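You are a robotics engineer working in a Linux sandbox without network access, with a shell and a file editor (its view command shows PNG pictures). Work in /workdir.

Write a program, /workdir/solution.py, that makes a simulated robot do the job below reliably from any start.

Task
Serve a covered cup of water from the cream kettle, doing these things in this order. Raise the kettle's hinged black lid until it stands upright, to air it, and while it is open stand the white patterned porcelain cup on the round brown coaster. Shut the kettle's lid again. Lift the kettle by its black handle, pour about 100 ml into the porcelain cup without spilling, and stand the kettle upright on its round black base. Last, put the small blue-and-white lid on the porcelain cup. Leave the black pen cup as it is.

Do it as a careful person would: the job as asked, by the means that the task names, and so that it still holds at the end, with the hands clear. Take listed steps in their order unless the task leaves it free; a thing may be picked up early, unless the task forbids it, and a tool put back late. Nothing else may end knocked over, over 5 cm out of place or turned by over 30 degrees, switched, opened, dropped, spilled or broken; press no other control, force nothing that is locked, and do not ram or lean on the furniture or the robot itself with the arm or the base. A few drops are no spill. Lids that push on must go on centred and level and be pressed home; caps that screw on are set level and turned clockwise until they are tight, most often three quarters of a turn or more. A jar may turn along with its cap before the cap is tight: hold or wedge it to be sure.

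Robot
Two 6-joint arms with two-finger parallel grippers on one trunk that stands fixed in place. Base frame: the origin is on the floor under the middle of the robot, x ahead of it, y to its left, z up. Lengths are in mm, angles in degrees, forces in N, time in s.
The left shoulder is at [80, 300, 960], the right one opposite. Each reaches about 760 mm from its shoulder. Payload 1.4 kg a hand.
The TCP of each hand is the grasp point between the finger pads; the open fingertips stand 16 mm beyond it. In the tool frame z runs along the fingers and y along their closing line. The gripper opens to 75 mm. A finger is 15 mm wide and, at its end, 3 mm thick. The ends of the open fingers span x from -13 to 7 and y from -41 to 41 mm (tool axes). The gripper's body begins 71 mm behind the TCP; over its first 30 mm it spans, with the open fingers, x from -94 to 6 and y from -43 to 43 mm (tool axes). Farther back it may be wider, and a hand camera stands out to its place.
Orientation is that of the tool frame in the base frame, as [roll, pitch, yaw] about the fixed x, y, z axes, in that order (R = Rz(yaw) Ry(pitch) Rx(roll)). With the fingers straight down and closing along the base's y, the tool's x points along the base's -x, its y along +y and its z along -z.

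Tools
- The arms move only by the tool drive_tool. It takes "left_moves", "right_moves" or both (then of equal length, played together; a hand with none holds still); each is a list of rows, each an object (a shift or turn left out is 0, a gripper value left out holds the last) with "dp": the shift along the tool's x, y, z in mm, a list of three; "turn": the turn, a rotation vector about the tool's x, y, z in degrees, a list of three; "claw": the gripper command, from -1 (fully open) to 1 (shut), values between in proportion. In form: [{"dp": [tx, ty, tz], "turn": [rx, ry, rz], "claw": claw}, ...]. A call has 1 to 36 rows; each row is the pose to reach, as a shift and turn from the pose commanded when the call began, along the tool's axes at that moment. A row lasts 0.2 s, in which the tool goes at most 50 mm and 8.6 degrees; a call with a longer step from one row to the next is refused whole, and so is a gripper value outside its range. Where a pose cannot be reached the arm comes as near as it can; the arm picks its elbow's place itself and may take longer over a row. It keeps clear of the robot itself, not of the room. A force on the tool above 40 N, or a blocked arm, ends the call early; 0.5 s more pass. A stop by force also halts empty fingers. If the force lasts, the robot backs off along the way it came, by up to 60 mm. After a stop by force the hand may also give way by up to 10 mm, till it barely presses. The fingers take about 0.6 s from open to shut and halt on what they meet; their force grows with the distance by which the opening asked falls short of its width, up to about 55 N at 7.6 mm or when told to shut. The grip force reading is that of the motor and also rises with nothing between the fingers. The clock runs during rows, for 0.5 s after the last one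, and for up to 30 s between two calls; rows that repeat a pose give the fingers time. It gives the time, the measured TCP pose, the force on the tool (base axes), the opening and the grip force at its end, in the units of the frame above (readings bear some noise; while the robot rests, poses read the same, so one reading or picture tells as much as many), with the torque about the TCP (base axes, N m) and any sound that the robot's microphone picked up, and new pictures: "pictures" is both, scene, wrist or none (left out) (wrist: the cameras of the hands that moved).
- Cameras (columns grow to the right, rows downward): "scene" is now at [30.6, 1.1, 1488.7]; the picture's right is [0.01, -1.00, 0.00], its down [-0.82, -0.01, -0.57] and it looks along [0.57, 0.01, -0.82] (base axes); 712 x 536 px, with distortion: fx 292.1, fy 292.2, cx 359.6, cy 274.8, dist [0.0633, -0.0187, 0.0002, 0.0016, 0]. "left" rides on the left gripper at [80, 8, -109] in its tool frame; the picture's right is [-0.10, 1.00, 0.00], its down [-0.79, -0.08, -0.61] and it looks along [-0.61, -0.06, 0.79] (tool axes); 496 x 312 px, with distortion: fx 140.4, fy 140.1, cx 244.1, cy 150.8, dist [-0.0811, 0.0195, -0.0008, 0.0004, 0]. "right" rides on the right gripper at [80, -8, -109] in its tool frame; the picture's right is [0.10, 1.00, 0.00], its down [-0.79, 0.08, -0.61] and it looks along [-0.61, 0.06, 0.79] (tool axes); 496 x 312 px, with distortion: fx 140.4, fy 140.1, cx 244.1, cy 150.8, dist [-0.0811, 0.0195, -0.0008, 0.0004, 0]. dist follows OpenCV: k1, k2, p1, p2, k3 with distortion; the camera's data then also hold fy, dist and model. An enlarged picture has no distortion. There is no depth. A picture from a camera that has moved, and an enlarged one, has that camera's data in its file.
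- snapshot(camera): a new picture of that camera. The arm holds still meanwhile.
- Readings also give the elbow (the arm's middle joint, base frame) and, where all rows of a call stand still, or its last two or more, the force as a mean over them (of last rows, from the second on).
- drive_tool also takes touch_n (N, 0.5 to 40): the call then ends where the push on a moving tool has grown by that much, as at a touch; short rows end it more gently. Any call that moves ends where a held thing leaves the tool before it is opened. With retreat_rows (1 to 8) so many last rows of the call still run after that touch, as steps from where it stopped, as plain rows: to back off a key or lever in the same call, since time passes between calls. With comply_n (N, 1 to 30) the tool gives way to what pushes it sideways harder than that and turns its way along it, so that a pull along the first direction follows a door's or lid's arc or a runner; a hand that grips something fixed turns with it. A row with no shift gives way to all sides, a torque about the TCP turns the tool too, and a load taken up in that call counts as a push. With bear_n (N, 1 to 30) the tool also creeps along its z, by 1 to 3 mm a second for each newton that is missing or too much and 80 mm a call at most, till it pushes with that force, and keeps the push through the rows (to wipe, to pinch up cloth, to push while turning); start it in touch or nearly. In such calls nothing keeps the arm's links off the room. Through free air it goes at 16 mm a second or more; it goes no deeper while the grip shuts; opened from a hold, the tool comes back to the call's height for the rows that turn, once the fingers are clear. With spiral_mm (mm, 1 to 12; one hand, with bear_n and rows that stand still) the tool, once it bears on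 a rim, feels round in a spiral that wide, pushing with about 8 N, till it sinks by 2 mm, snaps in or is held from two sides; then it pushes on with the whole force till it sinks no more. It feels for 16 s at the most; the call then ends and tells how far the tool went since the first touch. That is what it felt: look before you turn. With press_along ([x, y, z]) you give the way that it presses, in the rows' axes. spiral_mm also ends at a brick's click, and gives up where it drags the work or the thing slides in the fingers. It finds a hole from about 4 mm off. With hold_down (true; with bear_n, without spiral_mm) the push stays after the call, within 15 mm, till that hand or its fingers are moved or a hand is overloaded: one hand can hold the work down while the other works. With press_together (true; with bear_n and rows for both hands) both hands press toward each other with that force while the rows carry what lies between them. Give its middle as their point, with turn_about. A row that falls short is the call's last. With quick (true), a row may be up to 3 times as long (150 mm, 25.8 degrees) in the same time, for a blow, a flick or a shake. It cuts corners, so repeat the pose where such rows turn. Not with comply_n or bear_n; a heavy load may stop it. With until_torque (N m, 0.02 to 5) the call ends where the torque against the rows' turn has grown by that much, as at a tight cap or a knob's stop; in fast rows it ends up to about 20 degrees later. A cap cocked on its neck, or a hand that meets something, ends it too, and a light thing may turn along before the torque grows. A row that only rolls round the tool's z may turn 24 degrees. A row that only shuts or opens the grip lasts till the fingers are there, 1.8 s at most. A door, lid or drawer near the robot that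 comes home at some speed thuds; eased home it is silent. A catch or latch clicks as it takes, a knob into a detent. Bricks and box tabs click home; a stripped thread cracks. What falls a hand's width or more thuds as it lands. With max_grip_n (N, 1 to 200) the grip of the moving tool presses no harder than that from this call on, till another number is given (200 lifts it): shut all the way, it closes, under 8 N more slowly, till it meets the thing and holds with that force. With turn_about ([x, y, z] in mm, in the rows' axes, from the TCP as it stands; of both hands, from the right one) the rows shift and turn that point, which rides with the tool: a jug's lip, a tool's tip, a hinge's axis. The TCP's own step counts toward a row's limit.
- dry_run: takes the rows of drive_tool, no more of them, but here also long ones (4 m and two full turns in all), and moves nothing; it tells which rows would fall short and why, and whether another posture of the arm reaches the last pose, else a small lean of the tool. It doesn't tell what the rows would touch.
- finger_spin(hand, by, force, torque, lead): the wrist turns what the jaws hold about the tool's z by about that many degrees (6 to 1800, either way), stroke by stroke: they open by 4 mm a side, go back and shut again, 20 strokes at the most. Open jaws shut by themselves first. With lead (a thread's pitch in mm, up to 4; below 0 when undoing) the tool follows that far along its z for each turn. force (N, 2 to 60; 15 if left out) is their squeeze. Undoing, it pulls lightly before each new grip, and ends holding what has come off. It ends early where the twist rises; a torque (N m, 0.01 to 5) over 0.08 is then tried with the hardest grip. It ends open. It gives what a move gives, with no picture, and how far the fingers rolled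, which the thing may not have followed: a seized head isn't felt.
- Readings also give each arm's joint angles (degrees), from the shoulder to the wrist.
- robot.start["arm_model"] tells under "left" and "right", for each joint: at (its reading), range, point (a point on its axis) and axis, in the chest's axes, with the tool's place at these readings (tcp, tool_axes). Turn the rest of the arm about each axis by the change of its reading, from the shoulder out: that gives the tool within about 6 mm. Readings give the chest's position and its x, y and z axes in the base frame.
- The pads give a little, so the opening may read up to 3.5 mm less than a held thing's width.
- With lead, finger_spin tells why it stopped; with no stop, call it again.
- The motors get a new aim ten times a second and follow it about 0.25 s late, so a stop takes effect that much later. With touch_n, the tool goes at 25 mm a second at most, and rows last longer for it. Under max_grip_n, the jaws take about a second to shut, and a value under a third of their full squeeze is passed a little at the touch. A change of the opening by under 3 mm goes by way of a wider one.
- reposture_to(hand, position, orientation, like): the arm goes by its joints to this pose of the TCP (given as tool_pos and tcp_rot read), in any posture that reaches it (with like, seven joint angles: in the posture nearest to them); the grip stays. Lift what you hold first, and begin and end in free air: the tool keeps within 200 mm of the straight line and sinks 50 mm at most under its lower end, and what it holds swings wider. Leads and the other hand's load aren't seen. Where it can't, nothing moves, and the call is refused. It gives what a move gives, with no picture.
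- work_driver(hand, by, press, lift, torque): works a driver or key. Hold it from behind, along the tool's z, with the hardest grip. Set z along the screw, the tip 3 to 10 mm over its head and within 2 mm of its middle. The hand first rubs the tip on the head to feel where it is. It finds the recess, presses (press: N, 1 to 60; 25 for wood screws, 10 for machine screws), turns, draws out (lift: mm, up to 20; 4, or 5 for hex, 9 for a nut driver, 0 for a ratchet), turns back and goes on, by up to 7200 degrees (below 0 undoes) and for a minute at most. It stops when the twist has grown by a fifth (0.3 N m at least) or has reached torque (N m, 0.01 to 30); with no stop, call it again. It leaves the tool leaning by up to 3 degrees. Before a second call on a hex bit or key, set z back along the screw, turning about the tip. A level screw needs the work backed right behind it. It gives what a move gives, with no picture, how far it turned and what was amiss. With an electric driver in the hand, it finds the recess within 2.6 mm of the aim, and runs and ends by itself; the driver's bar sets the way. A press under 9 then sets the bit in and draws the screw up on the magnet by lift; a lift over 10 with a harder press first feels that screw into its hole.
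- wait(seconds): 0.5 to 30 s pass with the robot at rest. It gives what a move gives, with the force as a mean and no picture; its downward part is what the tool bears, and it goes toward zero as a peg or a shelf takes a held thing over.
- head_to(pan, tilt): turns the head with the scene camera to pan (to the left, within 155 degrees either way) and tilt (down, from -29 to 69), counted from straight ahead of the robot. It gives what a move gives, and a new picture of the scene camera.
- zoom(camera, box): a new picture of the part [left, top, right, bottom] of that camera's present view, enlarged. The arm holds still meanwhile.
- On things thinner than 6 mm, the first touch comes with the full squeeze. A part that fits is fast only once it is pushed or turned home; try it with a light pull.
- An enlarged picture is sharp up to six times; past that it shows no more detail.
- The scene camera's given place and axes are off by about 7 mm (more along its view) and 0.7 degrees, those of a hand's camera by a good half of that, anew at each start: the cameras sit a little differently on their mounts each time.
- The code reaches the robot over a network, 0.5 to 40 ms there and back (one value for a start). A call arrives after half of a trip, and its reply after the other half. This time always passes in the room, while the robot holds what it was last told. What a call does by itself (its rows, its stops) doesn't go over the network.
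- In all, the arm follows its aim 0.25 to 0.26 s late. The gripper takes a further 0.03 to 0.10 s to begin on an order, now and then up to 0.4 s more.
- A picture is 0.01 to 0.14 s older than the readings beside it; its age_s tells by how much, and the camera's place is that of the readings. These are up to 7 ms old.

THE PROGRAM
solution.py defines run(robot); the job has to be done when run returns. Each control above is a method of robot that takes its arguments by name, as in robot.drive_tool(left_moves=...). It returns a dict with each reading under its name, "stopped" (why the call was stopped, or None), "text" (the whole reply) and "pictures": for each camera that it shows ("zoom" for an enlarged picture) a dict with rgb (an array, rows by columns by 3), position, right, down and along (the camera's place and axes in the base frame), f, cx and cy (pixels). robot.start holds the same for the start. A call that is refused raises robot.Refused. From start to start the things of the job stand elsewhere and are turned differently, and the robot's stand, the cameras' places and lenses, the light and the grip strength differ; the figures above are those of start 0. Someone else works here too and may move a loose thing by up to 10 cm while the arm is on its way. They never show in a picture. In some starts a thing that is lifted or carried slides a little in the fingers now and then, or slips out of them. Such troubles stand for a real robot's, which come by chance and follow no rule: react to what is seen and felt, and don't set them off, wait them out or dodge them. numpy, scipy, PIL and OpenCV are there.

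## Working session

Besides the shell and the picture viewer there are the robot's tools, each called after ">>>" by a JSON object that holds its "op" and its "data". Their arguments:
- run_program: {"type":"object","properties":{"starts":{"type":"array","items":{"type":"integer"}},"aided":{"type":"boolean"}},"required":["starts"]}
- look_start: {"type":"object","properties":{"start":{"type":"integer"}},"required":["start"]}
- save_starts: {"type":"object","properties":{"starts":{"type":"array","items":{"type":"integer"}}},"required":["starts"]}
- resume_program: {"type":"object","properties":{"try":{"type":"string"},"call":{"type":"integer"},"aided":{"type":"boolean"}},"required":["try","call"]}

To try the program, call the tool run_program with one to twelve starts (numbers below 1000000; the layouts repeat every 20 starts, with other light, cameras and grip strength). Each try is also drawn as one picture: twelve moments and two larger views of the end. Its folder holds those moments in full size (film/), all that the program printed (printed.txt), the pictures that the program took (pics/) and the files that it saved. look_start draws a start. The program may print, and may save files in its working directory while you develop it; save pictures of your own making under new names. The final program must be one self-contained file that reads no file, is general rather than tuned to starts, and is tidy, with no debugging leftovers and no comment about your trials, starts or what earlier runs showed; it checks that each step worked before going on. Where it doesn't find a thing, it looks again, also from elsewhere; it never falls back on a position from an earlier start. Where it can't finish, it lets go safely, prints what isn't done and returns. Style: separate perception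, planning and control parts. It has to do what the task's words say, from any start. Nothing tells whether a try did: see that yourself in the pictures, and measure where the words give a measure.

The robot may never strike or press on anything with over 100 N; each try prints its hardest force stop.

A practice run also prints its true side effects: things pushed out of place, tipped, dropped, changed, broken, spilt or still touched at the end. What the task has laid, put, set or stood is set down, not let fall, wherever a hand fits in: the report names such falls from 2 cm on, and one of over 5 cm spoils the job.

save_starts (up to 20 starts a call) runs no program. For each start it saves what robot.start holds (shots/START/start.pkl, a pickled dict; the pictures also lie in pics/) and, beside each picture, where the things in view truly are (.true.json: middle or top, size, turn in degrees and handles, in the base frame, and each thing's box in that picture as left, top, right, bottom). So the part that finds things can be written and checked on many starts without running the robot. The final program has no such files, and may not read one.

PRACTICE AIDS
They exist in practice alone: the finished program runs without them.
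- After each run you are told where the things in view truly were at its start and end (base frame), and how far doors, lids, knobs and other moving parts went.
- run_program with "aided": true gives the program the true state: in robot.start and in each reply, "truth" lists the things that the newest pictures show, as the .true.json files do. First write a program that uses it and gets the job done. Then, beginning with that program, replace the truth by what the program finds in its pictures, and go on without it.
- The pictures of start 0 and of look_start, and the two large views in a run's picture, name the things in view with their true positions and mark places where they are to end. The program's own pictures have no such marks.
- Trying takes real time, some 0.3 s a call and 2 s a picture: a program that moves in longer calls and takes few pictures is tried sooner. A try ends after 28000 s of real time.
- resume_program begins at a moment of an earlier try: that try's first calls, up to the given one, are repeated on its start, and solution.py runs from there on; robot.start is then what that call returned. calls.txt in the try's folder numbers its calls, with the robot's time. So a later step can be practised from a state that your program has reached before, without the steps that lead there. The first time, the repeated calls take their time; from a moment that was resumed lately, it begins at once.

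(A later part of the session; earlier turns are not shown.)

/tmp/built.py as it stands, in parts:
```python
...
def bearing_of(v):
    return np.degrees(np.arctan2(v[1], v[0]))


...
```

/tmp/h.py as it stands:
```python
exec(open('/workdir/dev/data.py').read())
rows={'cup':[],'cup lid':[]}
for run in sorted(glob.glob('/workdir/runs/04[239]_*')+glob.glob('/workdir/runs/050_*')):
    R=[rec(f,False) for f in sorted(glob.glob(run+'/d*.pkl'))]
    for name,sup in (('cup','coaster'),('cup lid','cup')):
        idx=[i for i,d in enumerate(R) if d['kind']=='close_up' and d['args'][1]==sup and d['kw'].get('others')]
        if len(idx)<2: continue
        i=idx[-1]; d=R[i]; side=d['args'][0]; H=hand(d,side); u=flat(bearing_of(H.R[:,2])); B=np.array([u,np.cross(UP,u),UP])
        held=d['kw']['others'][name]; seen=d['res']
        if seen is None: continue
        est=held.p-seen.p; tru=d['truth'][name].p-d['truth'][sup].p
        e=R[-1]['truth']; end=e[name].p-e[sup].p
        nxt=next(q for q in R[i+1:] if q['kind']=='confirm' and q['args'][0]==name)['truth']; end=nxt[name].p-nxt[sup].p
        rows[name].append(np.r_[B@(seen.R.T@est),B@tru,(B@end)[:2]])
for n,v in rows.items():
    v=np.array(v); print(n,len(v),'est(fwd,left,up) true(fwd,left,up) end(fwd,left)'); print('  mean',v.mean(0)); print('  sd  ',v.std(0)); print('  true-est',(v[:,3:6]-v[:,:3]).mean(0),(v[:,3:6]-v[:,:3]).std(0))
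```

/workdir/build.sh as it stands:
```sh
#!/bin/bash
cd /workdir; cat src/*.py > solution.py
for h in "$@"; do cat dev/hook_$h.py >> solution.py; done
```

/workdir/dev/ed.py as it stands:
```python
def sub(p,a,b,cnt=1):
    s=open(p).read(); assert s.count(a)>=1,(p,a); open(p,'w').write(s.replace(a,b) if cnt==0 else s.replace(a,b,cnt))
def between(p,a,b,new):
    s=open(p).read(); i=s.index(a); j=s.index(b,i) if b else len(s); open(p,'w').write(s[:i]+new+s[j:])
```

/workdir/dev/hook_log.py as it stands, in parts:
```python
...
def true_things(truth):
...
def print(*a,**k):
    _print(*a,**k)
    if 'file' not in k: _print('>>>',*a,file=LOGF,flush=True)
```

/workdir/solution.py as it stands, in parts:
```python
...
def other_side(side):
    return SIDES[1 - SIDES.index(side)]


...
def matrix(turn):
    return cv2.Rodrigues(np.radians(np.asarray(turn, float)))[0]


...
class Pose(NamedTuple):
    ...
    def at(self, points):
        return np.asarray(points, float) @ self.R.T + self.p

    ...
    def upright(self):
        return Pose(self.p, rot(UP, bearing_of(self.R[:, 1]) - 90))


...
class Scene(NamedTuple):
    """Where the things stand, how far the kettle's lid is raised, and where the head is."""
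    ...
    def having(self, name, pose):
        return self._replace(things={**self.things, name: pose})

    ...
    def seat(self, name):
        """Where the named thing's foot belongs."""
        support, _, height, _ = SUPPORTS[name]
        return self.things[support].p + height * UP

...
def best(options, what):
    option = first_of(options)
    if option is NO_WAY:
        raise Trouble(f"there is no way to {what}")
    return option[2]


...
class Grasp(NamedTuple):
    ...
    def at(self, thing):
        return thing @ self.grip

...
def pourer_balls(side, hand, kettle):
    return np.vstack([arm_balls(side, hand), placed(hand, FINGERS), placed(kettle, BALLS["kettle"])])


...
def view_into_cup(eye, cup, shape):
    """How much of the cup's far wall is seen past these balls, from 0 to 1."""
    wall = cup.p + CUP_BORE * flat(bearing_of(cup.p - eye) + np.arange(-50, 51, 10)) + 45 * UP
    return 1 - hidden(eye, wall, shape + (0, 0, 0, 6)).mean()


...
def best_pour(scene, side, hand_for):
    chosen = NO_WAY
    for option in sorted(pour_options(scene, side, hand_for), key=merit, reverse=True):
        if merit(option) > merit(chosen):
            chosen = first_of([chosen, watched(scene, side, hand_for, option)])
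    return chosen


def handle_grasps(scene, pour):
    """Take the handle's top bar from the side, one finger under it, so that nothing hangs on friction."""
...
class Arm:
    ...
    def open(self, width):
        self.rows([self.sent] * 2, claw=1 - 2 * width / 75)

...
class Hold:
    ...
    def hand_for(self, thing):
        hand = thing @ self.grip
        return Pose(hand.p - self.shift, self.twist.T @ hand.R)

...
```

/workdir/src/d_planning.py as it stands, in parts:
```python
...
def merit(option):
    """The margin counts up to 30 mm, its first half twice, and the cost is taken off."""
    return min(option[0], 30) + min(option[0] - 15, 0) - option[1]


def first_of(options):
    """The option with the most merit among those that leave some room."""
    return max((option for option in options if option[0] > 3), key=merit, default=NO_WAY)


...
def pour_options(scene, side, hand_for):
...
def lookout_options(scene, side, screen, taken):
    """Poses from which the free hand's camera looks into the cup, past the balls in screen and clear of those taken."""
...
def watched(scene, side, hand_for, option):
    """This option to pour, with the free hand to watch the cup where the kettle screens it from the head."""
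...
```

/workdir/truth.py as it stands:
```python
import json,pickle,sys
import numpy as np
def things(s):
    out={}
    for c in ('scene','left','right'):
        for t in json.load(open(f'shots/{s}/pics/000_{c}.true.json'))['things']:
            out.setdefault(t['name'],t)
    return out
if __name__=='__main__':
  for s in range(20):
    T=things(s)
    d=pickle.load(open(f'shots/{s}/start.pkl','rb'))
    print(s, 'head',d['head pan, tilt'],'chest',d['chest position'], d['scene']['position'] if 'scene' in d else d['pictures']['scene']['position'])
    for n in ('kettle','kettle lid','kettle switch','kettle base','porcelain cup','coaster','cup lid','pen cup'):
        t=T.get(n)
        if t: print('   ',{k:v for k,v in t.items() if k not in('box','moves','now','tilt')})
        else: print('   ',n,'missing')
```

View /workdir/pics/m.png

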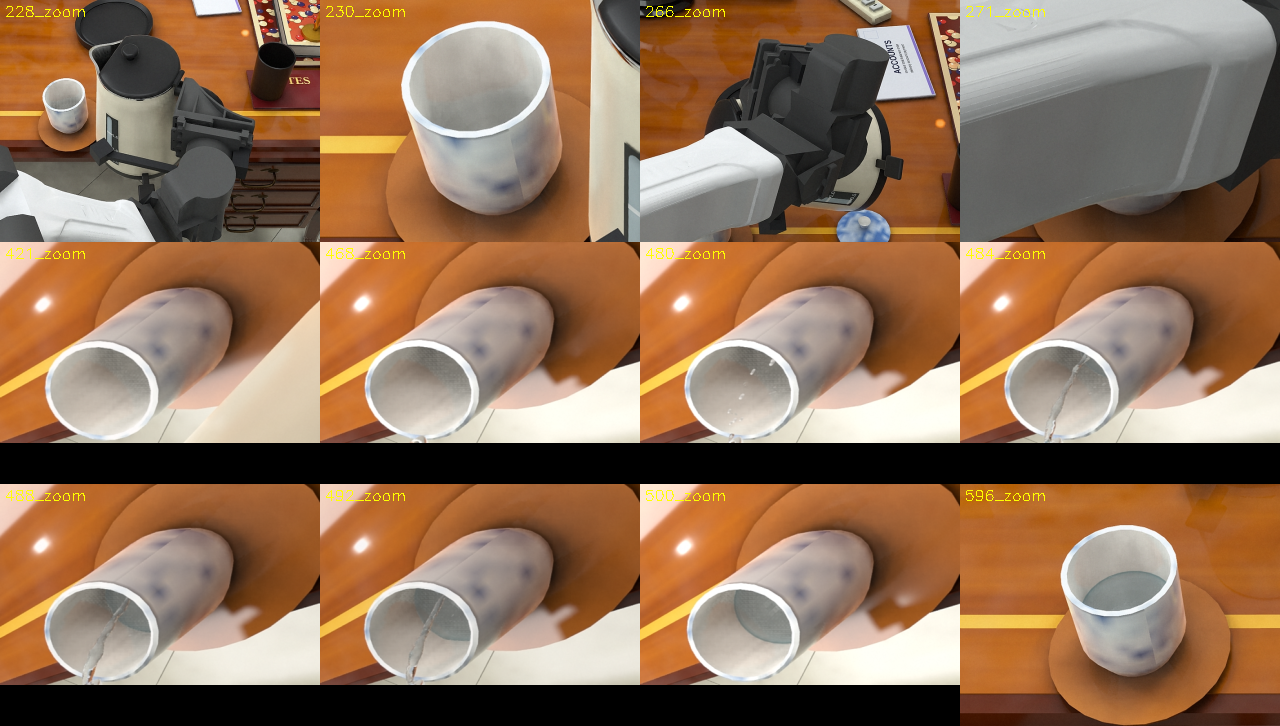

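```bash
cd /workdir && cat dev/plantest.py dev/mc.py; cat src/c2_fitting.py | sed -n 150,229p
```

```text
import sys,time,pickle
sys.path.insert(0,'/workdir')
exec(open('/workdir/solution.py').read())
import os; os.chdir('/workdir')
from truth import things
for s in map(int,sys.argv[1:]):
    T=true_things(things(s).values()); T.setdefault('base',Pose(np.array([724,-219,780.]))); th={n:T[n] for n in ('kettle','cup','cup lid','coaster','base','pen cup') if n in T}; th['kettle']=th['kettle'].upright()
    sc=Scene(th,0,np.array([35,0,1495.])); t=time.time(); out=[]
    def d(g,thing):
        h=g.at(thing); return '%s h%.0f p%.0f'%(g.side[0],bearing_of(h.R[:,2]),np.degrees(np.arcsin(-h.R[2,2])))+' R%.0f'%CHAINS[g.side].room(h)
    try:
        g=best(knob_grasps(sc),"knob"); out.append('knob '+d(g,sc.things['kettle']))
        sc=sc._replace(lid_angle=82); g=best(cup_grasps(sc),"cup"); goal=Pose(sc.seat("cup"),g.turn); out.append('cup '+d(g,sc.things['cup'])+'>'+d(g,goal))
        w=carry_way(Room(sc,g.side,'coaster','cup'),'cup',sc.things['cup'].shifted(20*UP),goal.shifted(22*UP),g.at); out.append('z%.0f'%(w[2].p[2]-780))
        sc=sc.having('cup',goal); best(knob_grasps(sc),"knob"); sc=sc._replace(lid_angle=0)
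        g=best(handle_grasps(sc,True),"handle"); out.append('handle '+d(g,sc.things['kettle']))
        up=lift_goal(Room(sc,g.side,held='kettle'),'kettle',sc.things['kettle'],g.at); out.append('over %.0f>%.0f'%(overreach(g.side,sc.things['kettle']),overreach(g.side,up)))
        mm,_,PO=best_pour(sc,g.side,g.at); b,h=PO.bearing,PO.lookout; pouring=lambda a,b,t:PO.at(t); out.append("pm%.0f sw%d r%d"%(mm,PO.swing,PO.rise)); P=pouring(goal,b,84); v=view_into_cup(sc.eye,goal,pourer_balls(g.side,g.at(P),P)); out.append('b%d v%.1f'%(b,v))
        w=carry_way(Room(sc,g.side,None,'kettle'),'kettle',up,pouring(goal,b,0),g.at); out.append('z%.0f o%.0f m%.0f'%(w[2].p[2]-780,max(overreach(g.side,x) for x in w),Room(sc,g.side,None,'kettle').least(subdivide(w[1:-1],20,10),g.at)))
        if os.environ.get('V'): print('  ',[round(Room(sc,g.side,None,'kettle').margin(g.at(x),x)) for x in [w[0]]+subdivide(w[1:-1],30,10)+[w[-1]]])
        if h: out.append('watch %s'%(h.p-goal.p))
        if max(stand_options(sc,g.side,g.at),key=merit)[0]<=3: g=best(handle_grasps(sc,False),'handle2'); out.append('HANDOVER '+d(g,sc.things['kettle'])); pouring=lambda a,b,t:up
        st=best(stand_options(sc,g.side,g.at),'stand'); out.append('stand b%.0f over %.0f'%(bearing_of(st.R[:,0]),overreach(g.side,st)))
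        w=carry_way(Room(sc,g.side,'base','kettle'),'kettle',pouring(goal,b,0),st.shifted(28*UP),g.at); out.append('z%.0f m%.0f'%(w[2].p[2]-780,Room(sc,g.side,None,'kettle').least(subdivide(w[1:-1],20,10),g.at)))
        if os.environ.get('V'): print('  >',[round(Room(sc,g.side,None,'kettle').margin(g.at(x),x)) for x in [w[0]]+subdivide(w[1:-1],30,10)+[w[-1]]])
        sc=sc.having('kettle',st); g=best(cup_lid_grasps(sc),"lid"); goal=Pose(sc.seat("cup lid"),g.turn); out.append('lid '+d(g,sc.things['cup lid'])+'>'+d(g,goal))
        w=carry_way(Room(sc,g.side,'cup','cup lid'),'cup lid',sc.things['cup lid'].shifted(20*UP),goal.shifted(22*UP),g.at); out.append('z%.0f'%(w[2].p[2]-780))
    except Trouble as e: out.append('TROUBLE %s'%e)
    print(s,' | '.join(out),'%.0fs'%(time.time()-t),flush=True)
# usage: mc.py what n layouts...  : planning chain with a moved thing and hand errors
import sys,time
what,N=sys.argv[1].replace('_',' '),int(sys.argv[2]); S=list(map(int,sys.argv[3:])); sys.argv=['x']
exec(open('/workdir/dev/plantest.py').read())
RAD={'kettle':80,'cup':39,'cup lid':40,'coaster':64,'base':91,'pen cup':38}
def errs(rng,g):
    sh=rng.normal(0,8,3)+(0,0,-5); tw=matrix(rng.normal(0,2.2,3))
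    def f(thing): h=g.at(thing); return Pose(h.p-sh,tw.T@h.R)
    return f
for s in S:
  res=Counter(); notes=[]
  for k in range(N):
    rng=np.random.default_rng(1000*s+k)
    T=true_things(things(s).values()); T.setdefault('base',Pose(np.array([724,-219,780.]))); th={n:T[n] for n in RAD if n in T}; th['kettle']=th['kettle'].upright()
    mv=np.zeros(3)
    while what in th:
        mv=flat(rng.uniform(0,360))*rng.uniform(40,100); p=th[what].p+mv
        if all(apart(p,q.p)>RAD[what]+RAD[n]+15 for n,q in th.items() if n!=what) and (what=='kettle' or apart(p,th['kettle'].at([-122,0,0]))>RAD[what]+25): th[what]=th[what].shifted(mv); break
    sc=Scene(th,0,np.array([35,0,1495.])).shifted(rng.normal(0,6,3)*(1,1,0)); st='knob'
    try:
        best(knob_grasps(sc),"knob"); sc=sc._replace(lid_angle=82); st='cup'
        g=best(cup_grasps(sc),"grasp"); goal=Pose(sc.seat("cup"),g.turn); f=errs(rng,g)
        carry_way(Room(sc,g.side,held='cup'),'cup',Pose(sc.things['cup'].p+20*UP),goal.shifted(28*UP),f)
        sc=sc.having('cup',goal); st='knob2'; best(knob_grasps(sc),"knob"); sc=sc._replace(lid_angle=0); st='kettle'
        g=best(handle_grasps(sc,True),"grasp"); f=errs(rng,g); room=Room(sc,g.side,held='kettle')
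        up=lift_goal(room,'kettle',sc.things['kettle'],f); PO=best([best_pour(sc,g.side,f)],'pour')
        carry_way(room,'kettle',up,PO.at(0),f); st='stand'; frm=PO.at(0)
        if first_of(stand_options(sc,g.side,f)) is NO_WAY:
            res['handover']+=1; g=best(handle_grasps(sc,False),'grasp'); f=errs(rng,g); frm=up; room=Room(sc,g.side,held='kettle')
        K=best(stand_options(sc,g.side,f),'stand'); carry_way(room,'kettle',frm,K.shifted(28*UP),f)
        sc=sc.having('kettle',K); st='lid'; g=best(cup_lid_grasps(sc),"grasp"); f=errs(rng,g)
        carry_way(Room(sc,g.side,held='cup lid'),'cup lid',Pose(sc.things['cup lid'].p+20*UP),Pose(sc.seat("cup lid")+28*UP,g.turn),f)
        res['ok']+=1
    except Trouble as e: res[st+':'+str(e)[19:]]+=1; notes.append('%d:%s'%(k,np.round(mv[:2]).astype(int)))
  print(what,s,dict(res),*notes,flush=True)
    fits = [refine(view, shape, guess.shifted(shifts[k]), guess, spread, reaches) for k in peaks(scores, shifts, 3, 9)]
    return max(fits, key=lambda fit: fit.score)


def fit_fingers(view, hand, width):
    """Where the picture has the hand that carries its camera."""
    def shape(eye):
        return fingers_outline(eye, width)

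    shifts = np.array(list(product(np.arange(-14, 15, 2.0), repeat=3)))
    scores = match(view, in_sight(view, shape, hand), shifts, 1.5)
    fits = [refine(view, shape, hand.shifted(shifts[k]), hand, (8, 8, 8, FIXED, FIXED, FIXED), (2.5, 2, 1.5, 1.5))
            for k in peaks(scores, shifts, 4, 4)]
    return max(fits, key=lambda fit: fit.score)


def scan_desk(view, name, count):
    """The places on the desk where a thing's outline matches best."""
    marks = np.arange(-50, 50, 5.0)
    shifts = np.array(list(product(marks, marks, [0])))
    places, scores = [], []
    for x, y in product(range(330, 950, 100), range(-650, 651, 100)):
        cell = np.array([x, y, DESK])
        outline = round_outline(view.eye - cell, name).placed(Pose(cell))
        if view.frames(cell):
            places.append(cell + shifts)
            scores.append(match(view, outline, shifts, 4))
    places, scores = np.vstack(places), np.concatenate(scores)
    return places[peaks(scores, places, count, 30)]


def likely_poses(view, name, place):
    """A thing's poses at this place. The kettle gets several, since its dark gauge can pass for its handle."""
    if name != "kettle":
        return [Pose(place)]
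    bearings = np.arange(0, 360, 6)
    poses = [Pose(place, rot(UP, bearing)) for bearing in bearings]
    scores = np.concatenate([match(view, in_sight(view, shape_of(name), pose), np.zeros((1, 3)), 4) for pose in poses])
    return [poses[k] for k in peaks(scores, flat(bearings), 5, sin(15))]


def candidates(view, name, lid_angle, spread):
    """Fits of a thing on the desk, the best and most complete first. The edges of other things don't count."""
    view.blockers = view.blockers + (0, 0, 0, 7)
    fits = [refine(view, shape_of(name, lid_angle), guess, guess, spread, (12, 8, 5, 4, 3))
            for place in scan_desk(view, name, 5) for guess in likely_poses(view, name, place)]
    return sorted((fit for fit in fits if fit.score > 0.4), key=lambda fit: -fit.score * (1 + fit.share))


def best_lid_angle(view, kettle):
    def score(angle):
        outline = in_sight(view, lambda eye: lid_outline(eye, angle), kettle)
        return match(view, outline, np.zeros((1, 3)), 1.5)[0]
    return float(max(range(0, 87), key=score))


def water_level(view, cup):
    """The height in the cup at which its far wall turns darker and bluer; 0 where no water shows."""
    eye, heights = cup.inverse().at(view.eye), np.arange(CUP_HEIGHT - 4, 6, -0.25)
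    wall = CUP_BORE * flat(bearing_of(-eye) + np.arange(-60, 61, 3)) + heights[:, None, None] * UP
    at_rim = wall + (eye - wall) * (CUP_HEIGHT - wall[..., 2:]) / (eye[2] - wall[..., 2:])
    shown = norm(at_rim[..., :2], axis=-1) < CUP_BORE - 1.5
    shown &= view.shows(cup.at(wall).reshape(-1, 3)).reshape(shown.shape)
    red, _, blue = np.moveaxis(np.log(view.colours(view.blurred(1.5), cup.at(wall)) + 10), -1, 0)
    dryness = red + 2 * (red - blue)
    falls = np.ma.array(dryness[:-16] - dryness[16:], mask=~(shown[:-16] & shown[16:]))
    scores = np.where(falls.count(1) >= 8, np.ma.median(falls, 1).filled(0), 0)
    row = scores.argmax()
    if scores[row] < 0.25:
        return 0.0
    band = slice(max(row - 4, 0), row + 21)
    steepest = np.gradient(dryness, axis=0)[band].argmin(0)[~np.ma.getmaskarray(falls)[row]]
    return float(np.median(heights[band][steepest]))


def volume_at(level):
    """What the cup holds (ml) when filled to this height."""
    return float(np.interp(level, (8, 14, 24, 38, CUP_HEIGHT), (0, 16, 49, 97.5, 264)))
```

```bash
cd /workdir && nproc && ./build.sh log && cp solution.py /tmp/sol_log.py && ./build.sh && sed -i "s#exec(open('/workdir/solution.py').read())#exec(open('/tmp/sol_log.py').read())#" dev/plantest.py && cat > dev/viewtest.py <<'E'
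# usage: viewtest.py n layouts... : the head's view into the cup at each metering tilt, with hand errors
import sys,time
N=int(sys.argv[1]); S=list(map(int,sys.argv[2:])); sys.argv=['x']
exec(open('/workdir/dev/plantest.py').read())
def errs(rng,g,k):
    sh=k*rng.normal(0,8,3)+(0,0,-5*k); tw=matrix(k*rng.normal(0,2.2,3))
    def f(thing): h=g.at(thing); return Pose(h.p-sh,tw.T@h.R)
    return f
for s in S:
    T=true_things(things(s).values()); T.setdefault('base',Pose(np.array([724,-219,780.]))); th={n:T[n] for n in ('kettle','cup','cup lid','coaster','base','pen cup') if n in T}; th['kettle']=th['kettle'].upright()
    sc=Scene(th,0,np.array([37,0,1498.])); sc=sc.having('cup',Pose(sc.seat('cup')+(3,3,0)))
    t=time.time(); g=best(handle_grasps(sc,True),'g'); out=['%.1fs'%(time.time()-t)]
    for k in range(N):
        rng=np.random.default_rng(1000*s+k); f=errs(rng,g,min(k,1)); m,c,PO=best_pour(sc,g.side,f)
        if PO is None: out.append('NONE'); continue
        v=[view_into_cup(sc.eye,PO.cup,pourer_balls(g.side,f(PO.at(t)),PO.at(t))) for t in (68,72,78,84,90)]
        out.append('b%d r%d m%.0f %s[%s]'%(PO.bearing,PO.rise,m,'L' if PO.lookout else 'H',' '.join('%d'%round(10*x) for x in v)))
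    print(s,g.side[0],' | '.join(out),flush=True)
E
cd /tmp && export OMP_NUM_THREADS=1 OPENBLAS_NUM_THREADS=1 && time (python3 /workdir/dev/viewtest.py 8 7 & python3 /workdir/dev/viewtest.py 4 3 17 & wait)
```

```text
2
3 l 8.9s | b20 r0 m18 L[0 0 0 0 0] | b20 r0 m17 L[0 0 0 0 0] | b30 r0 m20 L[0 0 0 0 0] | b40 r0 m10 L[0 0 0 0 0]
7 l 8.6s | b20 r85 m22 L[0 0 0 0 0] | b10 r85 m19 L[0 0 0 0 0] | b20 r85 m22 L[0 0 0 0 0] | b10 r85 m15 L[0 0 0 0 0] | b20 r85 m20 L[0 0 0 0 0] | b30 r85 m8 L[0 0 0 0 0] | b20 r85 m22 L[0 0 0 0 0] | b20 r85 m22 L[0 0 0 0 0]
17 l 8.4s | b30 r0 m18 L[0 0 0 0 0] | b10 r85 m24 L[0 0 0 0 0] | b20 r0 m30 L[0 0 0 0 0] | b10 r85 m24 L[0 0 0 0 0]
real	0m49.738s
user	1m25.595s
sys	0m0.203s
```

```bash
cd /tmp && cat > /workdir/dev/viewtest2.py <<'E'
import sys,time
S=list(map(int,sys.argv[1:])); sys.argv=['x']
exec(open('/workdir/dev/plantest.py').read())
for s in S:
    T=true_things(things(s).values()); T.setdefault('base',Pose(np.array([724,-219,780.]))); th={n:T[n] for n in ('kettle','cup','cup lid','coaster','base','pen cup') if n in T}; th['kettle']=th['kettle'].upright()
    sc=Scene(th,0,np.array([38,0,1499.])); sc=sc.having('cup',Pose(sc.seat('cup')+(2,3,0)))
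    for o in handle_grasps(sc,True):
        g=o[2]; f=g.at; print(s,g.side,'margin %.0f merit %.1f'%(o[0],merit(o)),'head %.0f'%bearing_of(g.at(th['kettle']).R[:,2]))
        for op in sorted(pour_options(sc,g.side,f),key=merit,reverse=True):
            PO=op[2]
            if PO is None: continue
            w=watched(sc,g.side,f,op)
            v=[view_into_cup(sc.eye,PO.cup,pourer_balls(g.side,f(PO.at(t)),PO.at(t))) for t in (68,72,78,84,90)]
            print('    b%d r%d sw%d m%.0f merit %.1f -> %.1f %s[%s]'%(PO.bearing,PO.rise,PO.swing,op[0],merit(op),merit(w),'L' if w[2].lookout else 'H',' '.join('%d'%round(10*x) for x in v)))
E
export OMP_NUM_THREADS=1 OPENBLAS_NUM_THREADS=1; time python3 /workdir/dev/viewtest2.py 7
```

```text
7 left margin 22 merit -24.3 head 2
    b60 r0 sw0 m33 merit 17.9 -> -227.1 H[0 0 0 2 1]
    b70 r85 sw0 m40 merit 14.2 -> -230.8 H[0 0 0 2 3]
    b60 r85 sw0 m40 merit 13.6 -> -231.4 H[0 0 0 2 1]
    b80 r0 sw-15 m34 merit 12.9 -> -232.1 H[0 0 0 0 0]
    b50 r0 sw15 m34 merit 12.3 -> -232.7 H[0 0 0 0 0]
    b80 r85 sw0 m40 merit 10.5 -> -234.5 H[0 0 0 0 0]
    b50 r85 sw0 m36 merit 10.0 -> -235.0 H[0 0 0 0 0]
    b90 r0 sw-30 m32 merit 9.6 -> -235.4 H[0 0 0 0 0]
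    b90 r85 sw0 m33 merit 9.1 -> -235.9 H[0 0 0 0 0]
    b40 r85 sw0 m32 merit 8.5 -> -236.5 H[0 0 0 0 0]
    b70 r0 sw0 m20 merit 8.4 -> -226.5 H[0 0 0 2 3]
    b30 r0 sw30 m33 merit 7.7 -> -38.2 L[0 0 0 0 0]
    b30 r85 sw0 m30 merit 7.1 -> -36.6 L[0 0 0 0 0]
    b110 r0 sw-45 m34 merit 5.1 -> -239.9 H[0 0 0 0 0]
    b100 r85 sw-15 m28 merit 4.2 -> -239.1 H[0 0 0 0 0]
    b110 r85 sw-30 m32 merit 2.8 -> -242.2 H[0 0 0 0 0]
    b20 r85 sw0 m25 merit 0.9 -> -18.4 L[0 0 0 0 0]
    b40 r0 sw15 m19 merit 0.3 -> -234.1 H[0 0 0 0 0]
    b20 r0 sw45 m25 merit -0.2 -> -41.4 L[0 0 0 0 0]
    b100 r0 sw0 m17 merit -1.0 -> -233.0 H[0 0 0 0 0]
    b120 r0 sw-45 m22 merit -4.2 -> -241.0 H[0 0 0 0 0]
    b120 r85 sw-45 m24 merit -6.7 -> -245.2 H[0 0 0 0 0]
    b130 r0 sw-45 m11 merit -25.7 -> -247.8 H[0 0 0 0 0]
    b10 r85 sw0 m10 merit -43.5 -> -60.1 L[0 0 0 0 0]
    b10 r0 sw45 m10 merit -44.8 -> -60.8 L[0 0 0 0 0]
7 left margin 19 merit -32.0 head 12
    b60 r0 sw0 m29 merit 16.9 -> -226.9 H[0 0 1 2 1]
    b70 r0 sw-15 m28 merit 14.7 -> -228.5 H[0 0 0 2 3]
    b70 r85 sw0 m32 merit 14.1 -> -230.9 H[0 0 0 2 3]
    b60 r85 sw0 m33 merit 13.8 -> -231.2 H[0 0 1 2 1]
    b80 r0 sw-15 m28 merit 10.4 -> -232.2 H[0 0 0 0 1]
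    b50 r0 sw15 m28 merit 10.2 -> -232.4 H[0 0 0 0 0]
    b40 r0 sw15 m28 merit 9.5 -> -233.7 H[0 0 0 0 0]
    b50 r85 sw0 m29 merit 9.2 -> -234.7 H[0 0 0 0 0]
    b80 r85 sw-15 m31 merit 8.6 -> -236.4 H[0 0 0 0 1]
    b90 r0 sw-30 m29 merit 8.4 -> -235.4 H[0 0 0 0 1]
    b30 r85 sw0 m30 merit 7.6 -> -36.2 L[0 0 0 0 0]
    b90 r85 sw-15 m34 merit 7.2 -> -237.8 H[0 0 0 0 1]
    b40 r85 sw15 m31 merit 7.0 -> -238.0 H[0 0 0 0 0]
    b30 r0 sw30 m29 merit 6.9 -> -37.8 L[0 0 0 0 0]
    b100 r0 sw-45 m28 merit 4.7 -> -238.6 H[0 0 0 0 0]
    b20 r85 sw15 m30 merit 4.5 -> -240.5 H[0 0 0 0 0]
    b100 r85 sw-30 m32 merit 4.1 -> -240.9 H[0 0 0 0 0]
    b110 r0 sw-45 m28 merit 2.9 -> -239.7 H[0 0 0 0 0]
    b20 r0 sw45 m28 merit 2.6 -> -49.4 L[0 0 0 0 0]
    b10 r85 sw0 m19 merit -5.4 -> -22.0 L[0 0 0 0 0]
    b10 r0 sw45 m19 merit -6.7 -> -22.7 L[0 0 0 0 0]
    b110 r85 sw-45 m22 merit -7.2 -> -244.0 H[0 0 0 0 0]
    b120 r0 sw-45 m7 merit -23.8 -> -238.6 H[0 0 0 2 0]
real	0m19.271s
user	0m17.933s
sys	0m0.099s
```

```bash
cd /tmp && export OMP_NUM_THREADS=1 OPENBLAS_NUM_THREADS=1 && time (python3 /workdir/dev/viewtest.py 5 0 1 2 4 5 6 8 9 10 > /tmp/va.txt & python3 /workdir/dev/viewtest.py 5 11 12 13 14 15 16 18 19 > /tmp/vb.txt & wait); cat /tmp/va.txt /tmp/vb.txt
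```

```text
0 r 3.3s | b130 r0 m31 H[10 10 10 10 10] | b130 r0 m31 H[10 10 10 10 10] | b130 r0 m28 H[10 10 10 10 10] | b130 r0 m31 H[10 10 10 10 10] | b130 r0 m31 H[10 10 10 10 10]
1 r 4.4s | b90 r85 m31 H[10 10 10 10 10] | b90 r85 m31 H[10 10 10 10 10] | b90 r85 m31 H[10 10 10 10 10] | b90 r85 m31 H[10 10 10 10 10] | b90 r85 m31 H[10 10 10 10 10]
2 r 3.7s | b100 r85 m40 H[10 10 10 10 10] | b100 r85 m35 H[10 10 10 10 10] | b100 r85 m38 H[10 10 10 10 10] | b100 r85 m44 H[10 10 10 10 10] | b100 r85 m42 H[10 10 10 10 10]
4 l 5.9s | b10 r0 m26 L[0 0 0 0 0] | b10 r0 m31 L[0 0 0 0 0] | b10 r0 m31 L[0 0 0 0 0] | b10 r0 m28 L[0 0 0 0 0] | b20 r0 m31 L[0 0 0 0 0]
5 r 6.8s | b110 r85 m35 H[10 10 10 10 10] | b100 r85 m42 H[10 10 10 10 10] | b110 r85 m35 H[10 10 10 10 10] | b110 r85 m35 H[10 10 10 10 10] | b110 r85 m35 H[10 10 10 10 10]
6 l 6.7s | b20 r0 m19 L[0 0 0 0 0] | b20 r0 m31 L[0 0 0 0 0] | b30 r0 m18 L[0 0 0 0 0] | b10 r0 m28 L[0 0 0 0 0] | b20 r0 m19 L[0 0 0 0 0]
8 l 6.8s | b10 r85 m18 L[0 0 0 0 0] | b10 r85 m17 L[0 0 0 0 0] | b20 r0 m18 L[0 0 0 0 0] | b20 r85 m19 L[0 0 0 0 0] | b10 r85 m18 L[0 0 0 0 0]
9 r 3.9s | b110 r85 m40 H[10 10 10 10 10] | b110 r85 m42 H[10 10 10 10 10] | b100 r85 m38 H[10 10 10 10 10] | b110 r85 m42 H[10 10 10 10 10] | b110 r85 m41 H[10 10 10 10 10]
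10 r 6.2s | b90 r85 m25 H[10 10 10 10 10] | b90 r85 m25 H[10 10 10 10 10] | b90 r85 m25 H[10 10 10 10 10] | b130 r85 m32 H[10 10 10 10 10] | b130 r85 m31 H[10 10 10 10 10]
11 r 3.5s | b110 r85 m40 H[10 10 10 10 10] | b110 r85 m40 H[10 10 10 10 10] | b110 r85 m37 H[10 10 10 10 10] | b110 r85 m39 H[10 10 10 10 10] | b110 r85 m43 H[10 10 10 10 10]
12 l 6.0s | b-150 r0 m31 H[10 10 10 10 10] | b-150 r0 m34 H[10 10 10 10 10] | b-150 r0 m30 H[10 10 10 10 10] | b-160 r0 m33 H[10 10 10 10 10] | b-150 r0 m32 H[10 10 10 10 10]
13 r 3.9s | b110 r85 m39 H[10 10 10 10 10] | b110 r85 m39 H[10 10 10 10 10] | b100 r85 m32 H[10 10 10 10 10] | b100 r85 m32 H[10 10 10 10 10] | b110 r85 m35 H[10 10 10 10 10]
14 r 4.0s | b100 r85 m33 H[10 10 10 10 10] | b110 r85 m32 H[10 10 10 10 10] | b100 r85 m33 H[10 10 10 10 10] | b100 r85 m33 H[10 10 10 10 10] | b100 r85 m33 H[10 10 10 10 10]
15 r 1.7s | b90 r85 m29 H[10 10 10 10 10] | b100 r85 m33 H[10 10 10 10 10] | b100 r85 m40 H[10 10 10 10 10] | b100 r85 m37 H[10 10 10 10 10] | b80 r85 m30 H[10 10 10 10 10]
16 r 2.9s | b100 r85 m40 H[10 10 10 10 10] | b100 r85 m40 H[10 10 10 10 10] | b100 r85 m37 H[10 10 10 10 10] | b100 r85 m36 H[10 10 10 10 10] | b100 r85 m43 H[10 10 10 10 10]
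18 r 4.0s | b120 r85 m35 H[10 10 10 10 10] | b120 r85 m35 H[10 10 10 10 10] | b120 r85 m35 H[10 10 10 10 10] | b120 r85 m35 H[10 10 10 10 10] | b120 r85 m35 H[10 10 10 10 10]
19 r 6.2s | b110 r85 m35 H[10 10 10 10 10] | b110 r85 m34 H[10 10 10 10 10] | b110 r85 m35 H[10 10 10 10 10] | b110 r85 m32 H[10 10 10 10 10] | b110 r85 m32 H[10 10 10 10 10]
real	1m46.390s
user	2m20.509s
sys	0m0.168s
```

```bash
cd /workdir && python3 - <<'E'
exec(open('dev/ed.py').read())
between('src/d_planning.py','def watched','def best_pour','''def watched(scene, side, hand_for, option):
    """This option to pour, with the free hand to watch the cup if the head can't see into it all the while."""
    margin, cost, pour = option
    poses = [pour.at(tilt) for tilt in (84, 78, 70, 55, 40, 20, 0)]
    screen = np.vstack([pourer_balls(side, hand_for(pose), pose) for pose in poses[:3]])
    if view_into_cup(scene.eye, pour.cup, screen) > 0.8:
        return option
    taken = np.vstack([shape(side, hand_for(pose), pose)
                       for pose, shape in product(poses, (pourer_balls, commanded_balls))])
    room, price, lookout = first_of(lookout_options(scene.having("kettle", poses[-1]), other_side(side), screen, taken))
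    return min(margin, room), cost + price, pour._replace(lookout=lookout)


''')
E
./build.sh log && cp solution.py /tmp/sol_log.py && ./build.sh && cd /tmp && export OMP_NUM_THREADS=1 OPENBLAS_NUM_THREADS=1 && time (python3 /workdir/dev/viewtest.py 8 7 3 4 12 > /tmp/va.txt & python3 /workdir/dev/viewtest.py 8 6 8 17 10 15 > /tmp/vb.txt & wait); cat /tmp/va.txt /tmp/vb.txt | sed 's/\[0 0 0 0 0\]//g; s/\[10 10 10 10 10\]/*/g'
```

```text
7 l 10.2s | b20 r85 m22 L | b10 r85 m19 L | b20 r85 m22 L | b10 r85 m15 L | b20 r85 m20 L | b30 r85 m8 L | b20 r85 m22 L | b20 r85 m22 L
3 l 11.7s | b20 r0 m18 L | b20 r0 m17 L | b30 r0 m20 L | b40 r0 m10 L | b20 r85 m24 L | b20 r85 m25 L | b20 r0 m15 L | b20 r85 m23 L
4 l 6.2s | b10 r0 m26 L | b10 r0 m31 L | b10 r0 m31 L | b10 r0 m28 L | b20 r0 m31 L | b30 r0 m18 L | b20 r0 m28 L | b0 r85 m26 L
12 l 7.2s | b-150 r0 m31 H* | b-150 r0 m34 H* | b-150 r0 m30 H* | b-160 r0 m33 H* | b-150 r0 m32 H* | b-150 r0 m33 H* | b-150 r0 m30 H* | b-150 r0 m28 H*
6 l 9.1s | b20 r0 m19 L | b20 r0 m31 L | b30 r0 m18 L | b10 r0 m28 L | b20 r0 m19 L | b10 r0 m28 L | b10 r0 m23 L | b10 r0 m24 L
8 l 9.0s | b10 r85 m18 L | b10 r85 m17 L | b20 r0 m18 L | b20 r85 m19 L | b10 r85 m18 L | b10 r0 m24 L | b10 r85 m21 L | b20 r85 m23 L
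17 l 8.7s | b30 r0 m18 L | b10 r85 m24 L | b20 r0 m30 L | b10 r85 m24 L | b20 r0 m33 L | b20 r0 m33 L | b30 r0 m20 L | b10 r85 m24 L
10 r 7.0s | b90 r85 m25 H* | b90 r85 m25 H* | b90 r85 m25 H* | b130 r85 m32 H* | b130 r85 m31 H* | b90 r85 m25 H* | b90 r85 m25 H* | b90 r85 m25 H*
15 r 2.0s | b90 r85 m29 H* | b100 r85 m33 H* | b100 r85 m40 H* | b100 r85 m37 H* | b80 r85 m30 H* | b80 r85 m32 H* | b100 r85 m37 H* | b90 r85 m29 H*
real	2m25.744s
user	4m18.977s
sys	0m0.198s
```

```bash
cd /workdir && cat src/c1_outlines.py && sed -n 1,150p src/c2_fitting.py
```

```text
# ======================================================================================
# Perception, first part: the outlines that the shapes show to a camera
# ======================================================================================

PALE, DARK, TAN, STARK = range(4)  # tones; the last is dark against a warm or bright ground


class Outline(NamedTuple):
    """Points on the edges of a shape, unit normals that point off it across the sight, and its tone there."""
    points: np.ndarray
    normals: np.ndarray
    tones: np.ndarray

    def only(self, chosen):
        return Outline(*(part[chosen] for part in self))

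    def placed(self, pose):
        return Outline(pose.at(self.points), self.normals @ pose.R.T, self.tones)


def joined(*outlines):
    return Outline(*map(np.concatenate, zip(*outlines)))


def along(corners, lengths, spacing):
    """Pairs of neighbouring places at even spacing along a line."""
    marks = np.append(0, np.cumsum(lengths))
    count = int(marks[-1] / spacing) + 1
    places = (np.arange(count) + 0.5) * marks[-1] / count
    return [np.column_stack([np.interp(places + nudge, marks, c) for c in corners.T]) for nudge in (-0.2, 0.2)]


def edge(eye, behind, ahead, tone):
    """The edge that runs from behind to ahead with the shape on its left, as the eye sees it."""
    points = (behind + ahead) / 2
    return Outline(points, unit(np.cross(ahead - behind, eye - points)), np.full(len(points), tone))


def line(eye, corners, tone, spacing=5.0):
    corners = np.array(corners, float)
    return edge(eye, *along(corners, norm(np.diff(corners, axis=0), axis=1), spacing), tone)


def lathe(eye, profile, tone, spacing=5.0):
    """The outline of a shape turned about z, from its (radius, height) going up. Open ends show their near arc."""
    profile = np.array(profile, float)
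    (radius, height), (flare, rise) = profile[:-1].T, np.diff(profile, axis=0).T
    grazing = (radius + flare / np.maximum(rise, 1e-6) * (eye[2] - height)) / max(norm(eye[:2]), 1e-6)
    angles = np.concatenate([[0], np.repeat(np.degrees(np.arccos(np.clip(grazing, -1, 1))), 2), [0]])
    path = np.column_stack([np.repeat(profile, 2, axis=0), angles])
    steps = np.diff(path, axis=0)
    ends = along(path, norm(steps[:, :2], axis=1) + path[1:, 0] * np.radians(abs(steps[:, 2])), spacing)
    shown = (ends[0][:, 2] % 180 != 0) & (ends[1][:, 2] % 180 != 0)
    right, left = ([end[shown, :1] * flat(bearing_of(eye) + side * end[shown, 2]) + end[shown, 1:2] * UP
                    for end in ends] for side in (1, -1))
    return joined(edge(eye, *right, tone), edge(eye, *left[::-1], tone))


def tube(eye, corners, radius, tone):
    middle = line(eye, corners, tone)
    sight = eye - middle.points
    toward = radius * sight / (sight ** 2).sum(1, keepdims=True)
    sides = [unit(side * middle.normals + toward) for side in (1, -1)]
    return joined(*(Outline(middle.points + radius * normals, normals, middle.tones) for normals in sides))


BODY = np.array([(78.4, 16.3), (78.4, 24), (76, 50), (70.5, 100), (64.1, 160), (59.2, 192.5)])
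HANDLE = [(-66, 177.2), (-92, 179.7), (-102.4, 178.4), (-112.3, 173.2), (-119.4, 165), (-122.2, 152), (-127.1, 76),
          (-126, 63.8), (-119.2, 51.7), (-106.8, 44), (-80.3, 37)]
GAUGE = [(68, 33.7), (88, 33.7), (88, 144.7), (68, 144.7), (68, 33.7)]  # bearing and height on the body
PROFILES = {
    "kettle": (PALE, 9, BODY),
    "cup": (PALE, 4, [(0, 0), (27.3, 0), (34.2, 14), (37, 24), (CUP_RADIUS, CUP_HEIGHT), (0, CUP_HEIGHT)]),
    "cup lid": (PALE, 3, [(0, 3), (39.3, 3), (39.5, 7.4), (25, 14.8), (6, 18.8), (0, 18.8)]),
    "coaster": (TAN, 5, [(COASTER_RADIUS - 0.1, COASTER_HEIGHT - 0.1), (COASTER_RADIUS, COASTER_HEIGHT),
                         (0, COASTER_HEIGHT)]),
    "base": (STARK, 6, [(0, 0), (88, 0), (BASE_RADIUS, BASE_HEIGHT), (0, BASE_HEIGHT)]),
    "pen cup": (DARK, 6, [(0, 6), (33, 6), (PEN_CUP_RADIUS, PEN_CUP_HEIGHT), (0, PEN_CUP_HEIGHT)]),
}
FINGER_EDGE = np.array([(6, 15.6, -32), (6, 9.8, -20), (6, 4.7, 0), (6, 2.7, 13.7), (6, 0, 13.7),
                        (-5.8, 0, 13.7), (-23.8, 0, -10), (-35, 0, -28)])


def fingers_outline(eye, width):
    finger = FINGER_EDGE + width / 2 * Y
    return joined(line(eye, finger, DARK, 2.5), line(eye, finger[::-1] * (1, -1, 1), DARK, 2.5))


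def finger_balls(width):
    """The fingers, closely filled, to tell what they hide."""
    filling = ((1, 1.5, 10, 5), (0, 3, -1, 6), (-2, 5, -14, 9), (-5, 8, -30, 13), (-8, 12, -52, 20),
               (-12, 1, 2, 4), (-20, 3, -12, 6), (-30, 6, -30, 9))
    return np.array([(x, side * (y + width / 2), z, radius) for x, y, z, radius in filling for side in (1, -1)])


def body_radius(height):
    return np.interp(height, BODY[:, 1], BODY[:, 0])


def unhidden(eye, outline):
    """Without the points that the kettle's body hides."""
    ray = outline.points + np.array([3, 8, 16, 28, 45, 70, 100])[:, None, None] * unit(eye - outline.points)
    inside = (norm(ray[..., :2], axis=2) < body_radius(ray[..., 2]) - 1.5) & (abs(ray[..., 2] - 100) < 99)
    return outline.only(~inside.any(0))


def lid_outline(eye, angle):
    """The kettle's lid and its knob, in the kettle's frame."""
    frame = lid_pose(Pose(np.zeros(3)), angle)
    local = frame.inverse().at(eye)
    plate = lathe(local, [(0, 196), (58.4, 196), (58.4, 201), (51.4, 203.5), (0, 205.5)], DARK)
    head = lathe(local - KNOB, [(0, -5.2), (7.3, -5.2), (11.3, -2.2), (11.3, 2.2), (7.3, 5.2), (0, 5.2)], DARK, 2.5)
    return unhidden(eye, joined(plate.only(plate.points[:, 0] < 36), head.placed(Pose(KNOB))).placed(frame))


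def kettle_outline(eye, lid_angle):
    body, foot = lathe(eye, BODY, PALE), lathe(eye, [(0, 0), (76.2, 0), BODY[0]], DARK)
    spout = (body.points[:, 0] > 42) & (body.points[:, 2] > 160)
    gauge = line(eye, [body_radius(z) * flat(bearing) + z * UP for bearing, z in GAUGE], DARK)
    handle = tube(eye, [(x, 0, z) for x, z in HANDLE], 11, DARK)
    return joined(body.only(~spout), foot.only(foot.points[:, 2] < 15), unhidden(eye, joined(gauge, handle)),
                  lid_outline(eye, lid_angle))


def near_arc(eye, radius, height):
    return line(eye, radius * flat(bearing_of(eye) + np.arange(-60, 61, 10)) + height * UP, PALE, 4)


def mouth_outline(eye):
    """The cup's rim, which is lit more brightly than the walls beside it."""
    inner = line(eye, ring(CUP_BORE, CUP_HEIGHT, 40)[np.arange(40, -1, -1) % 40], PALE, 4)
    rim = joined(inner, near_arc(eye, CUP_RADIUS, CUP_HEIGHT))
    return rim.only(unit(eye - rim.points)[:, 2] > 0.2)


def round_outline(eye, name):
    tone, spacing, profile = PROFILES[name]
    return lathe(eye, profile, tone, spacing)


def cup_lid_outline(eye):
    """The knob and the upper edge of the brim stand out from the dome only from near by."""
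    dome = round_outline(eye, "cup lid")
    if norm(eye) > 350:
        return dome
    knob = lathe(eye, [(5.5, 22), (8.5, CUP_LID_HEIGHT), (0, CUP_LID_HEIGHT)], PALE, 1.5)
    return joined(dome.only(~hidden(eye, dome.points, np.array([(0, 0, 28, 9.5)]))), knob, near_arc(eye, 39.2, 7.4))


def shape_of(name, lid_angle=0.0):
    """A function that gives a thing's outline in its own frame, for an eye given in that frame."""
    if name == "kettle":
        return lambda eye: kettle_outline(eye, lid_angle)
    if name == "cup":
        return lambda eye: joined(round_outline(eye, name), mouth_outline(eye))
    if name == "cup lid":
        return cup_lid_outline
    return lambda eye: round_outline(eye, name)


# ======================================================================================
# Perception, second part: fitting outlines to pictures
# ======================================================================================

FIXED = 0.01  # a spread that leaves no freedom


class View:
    """A picture with its camera, and the balls that stand in the way of its sight."""

    def __init__(self, picture, shift=0.0):
        self.rgb = np.asarray(picture["rgb"], np.float32)
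        self.eye = np.array(picture["position"], float) + shift
        self.axes = np.array([picture[key] for key in ("right", "down", "along")], float)
        self.focal = np.array([picture["f"], picture.get("fy", picture["f"])], float)
        self.centre = np.array([picture["cx"], picture["cy"]], float)
        self.radial = picture.get("dist", (0, 0))[:2]
        self.size, self.blockers, self.blurs = np.array(self.rgb.shape[1::-1]), np.zeros((0, 4)), {}

    def project(self, points):
        local = (points - self.eye) @ self.axes.T
        plane = local[..., :2] / np.maximum(local[..., 2:], 1)
        square = np.minimum((plane ** 2).sum(-1, keepdims=True), 5)
        return self.centre + self.focal * plane * (1 + square * (self.radial[0] + square * self.radial[1]))

    def frames(self, points):
        pixels = self.project(points)
        return ((pixels > 1) & (pixels < self.size - 2)).all(-1)

    def shows(self, points):
        return self.frames(points) & ~hidden(self.eye, points, self.blockers)

    def grain(self, point):
        """The size of a pixel at this point."""
        return max((point - self.eye) @ self.axes[2], 1) / self.focal[0]

    def blurred(self, pixels):
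        level = round(2 * np.log2(np.clip(pixels, 0.5, 16)))
        if level not in self.blurs:
            self.blurs[level] = cv2.GaussianBlur(self.rgb, (0, 0), 2 ** (level / 2))
        return self.blurs[level]

    def colours(self, image, points):
        """Of a two-dimensional array of points."""
        return cv2.remap(image, self.project(points).astype(np.float32), None, cv2.INTER_LINEAR,
                         borderMode=cv2.BORDER_REPLICATE)


def ramp(value, zero, one):
    return np.clip((value - zero) / (one - zero), 0, 1)


def edge_strength(inner, outer, tones):
    """From 0 to 1: how well a pair of colours fits an edge with a tone on its inner side. Tones go by column."""
    red, green, blue = np.moveaxis(inner + 8, -1, 0)
    change = np.log((inner + 20) / (outer + 20))
    rise = change[..., 2]
    fall = np.log((outer.max(-1) + 20) / (inner.max(-1) + 20))
    pale = ramp(blue / red, 0.4, 0.6) * ramp(blue, 35, 70) * np.maximum(rise, norm(change, axis=-1) / 5)
    dark = ramp(inner.max(-1), 130, 80) * fall
    tan = ramp(abs(green / red - 0.64), 0.22, 0.12) * ramp(red, 70, 110) * 2.5 * norm(change, axis=-1)
    stark = dark * ramp(2 * outer[..., 0] - outer[..., 2], 60, 95)
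    strength = np.maximum(np.choose(tones, (pale, dark, tan, stark)), 0)
    return strength / (strength + 0.25)


def match(view, outline, shifts, reach):
    """How well the outline matches at each of these shifts, judged by the colours within reach of it."""
    if len(outline.points) < 8:
        return np.zeros(len(shifts))
    grain = view.grain(outline.points[0])
    image, offsets = view.blurred(reach / grain / 2), max(reach, 1.2 * grain) * outline.normals
    inner, outer = (view.colours(image, shifts[:, None] + outline.points + side * offsets) for side in (-1, 1))
    return edge_strength(inner, outer, outline.tones).mean(1)


def find_edges(view, outline, reach):
    """How far along its normal each point's edge lies, and how strong that is."""
    grain = view.grain(outline.points.mean(0))
    step = max(reach / 12, 0.6 * grain)
    count = int(reach / step) + 4
    offsets = step * np.arange(-count, count + 1)
    colours = view.colours(view.blurred(step / grain), outline.points + offsets[:, None, None] * outline.normals)
    offsets = offsets[2:-2, None]
    strength = edge_strength(colours[:-4], colours[4:], outline.tones)
    steep = norm(colours[1:-3] - colours[3:-1], axis=-1)
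    peak = (steep[1:-1] >= steep[:-2]) & (steep[1:-1] > steep[2:])
    worth = peak * strength[1:-1] * np.exp(-0.5 * (offsets[1:-1] / max(reach, 2 * step)) ** 2)
    row, column = worth.argmax(0) + 1, np.arange(len(outline.points))
    before, here, after = (steep[row + k, column] for k in (-1, 0, 1))
    part = np.clip(0.5 * (after - before) / np.maximum(2 * here - before - after, 1e-6), -0.5, 0.5)
    return offsets[row, 0] + part * step, strength[row, column] * peak[row - 1, column]


class Fit(NamedTuple):
    score: float  # the share of the outline in sight that lies on an edge of the picture
    pose: Pose
    share: float  # of the whole outline that is in sight


def in_sight(view, shape, pose):
    outline = shape(pose.inverse().at(view.eye)).placed(pose)
    return outline.only(view.shows(outline.points))


def refine(view, shape, pose, prior, spread, reaches):
    """Pull a pose on to the picture's edges. It is expected within spread (3 shifts, 3 turns) of the prior."""
    stiffness = np.diag(1 / np.square(np.multiply(spread, [1, 1, 1] + [np.pi / 180] * 3)))
    for reach in reaches:
        outline = in_sight(view, shape, pose)
        if len(outline.points) < 12:
            return Fit(0.0, pose, 0.0)
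        found, strength = find_edges(view, outline, reach)
        centre = outline.points.mean(0)
        slopes = np.hstack([outline.normals, np.cross(outline.points - centre, outline.normals)])
        back = np.append(prior.at(pose.inverse().at(centre)) - centre, np.radians(turn_of(prior.R @ pose.R.T)))
        noise, step = max(0.5, 0.5 * view.grain(centre)), np.zeros(6)
        for width in np.geomspace(reach, max(reach / 4, noise), 4):
            weights = strength / (1 + ((found - slopes @ step) / width) ** 2) ** 2 / (3 * width) ** 2
            pull = slopes.T @ (weights * found) + stiffness @ back
            step = np.linalg.solve(slopes.T * weights @ slopes + stiffness, pull)
        pose = pose.turned(matrix(np.degrees(step[3:])), centre).shifted(step[:3]).squared()
    near = np.exp(-0.5 * ((found - slopes @ step) / (2 * noise)) ** 2)
    whole = shape(pose.inverse().at(view.eye))
    return Fit((near * ramp(strength, 0.1, 0.5)).mean(), pose, len(near) / len(whole.points))


def peaks(scores, places, count, distance):
    """The indices of the best places that lie well apart."""
    chosen, scores = [], scores.copy()
    for _ in range(count):
        chosen.append(scores.argmax())
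        scores[norm(places - places[chosen[-1]], axis=1) < distance] = -1
    return chosen


def lock_on(view, shape, guess, leeway, spread):
    """The best fit of a shape that lies up to leeway across the sight from where it is guessed."""
    outline = in_sight(view, shape, guess)
    if len(outline.points) < 12:
        return Fit(0.0, guess, 0.0)
    sight = unit(outline.points.mean(0) - view.eye)
    across = unit(np.cross(sight, view.axes[1]))
    marks = np.linspace(-leeway, leeway, 2 * int(leeway / 3) + 1)
    shifts = np.array(list(product(marks, marks))) @ [across, np.cross(sight, across)]
    if spread[2] < spread[0] / 3:
        shifts -= shifts[:, 2:] * sight / sight[2]
    scores = match(view, outline, shifts, 3.5)
    reaches = ((20, 14) if leeway > 30 else ()) + (10, 7, 4, 2.5, 2)
    fits = [refine(view, shape, guess.shifted(shifts[k]), guess, spread, reaches) for k in peaks(scores, shifts, 3, 9)]
```

```bash
cd /workdir && ./build.sh && md5sum solution.py && cp solution.py /tmp/solution_v4.py && awk 'length>120' solution.py | wc -l && python3 -c "import solution; print('ok')"; grep -c -i -E 'truth|pickle' solution.py
```

```text
5b98b70962047e8d90e3d88d99403092  solution.py
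0
ok
0
```

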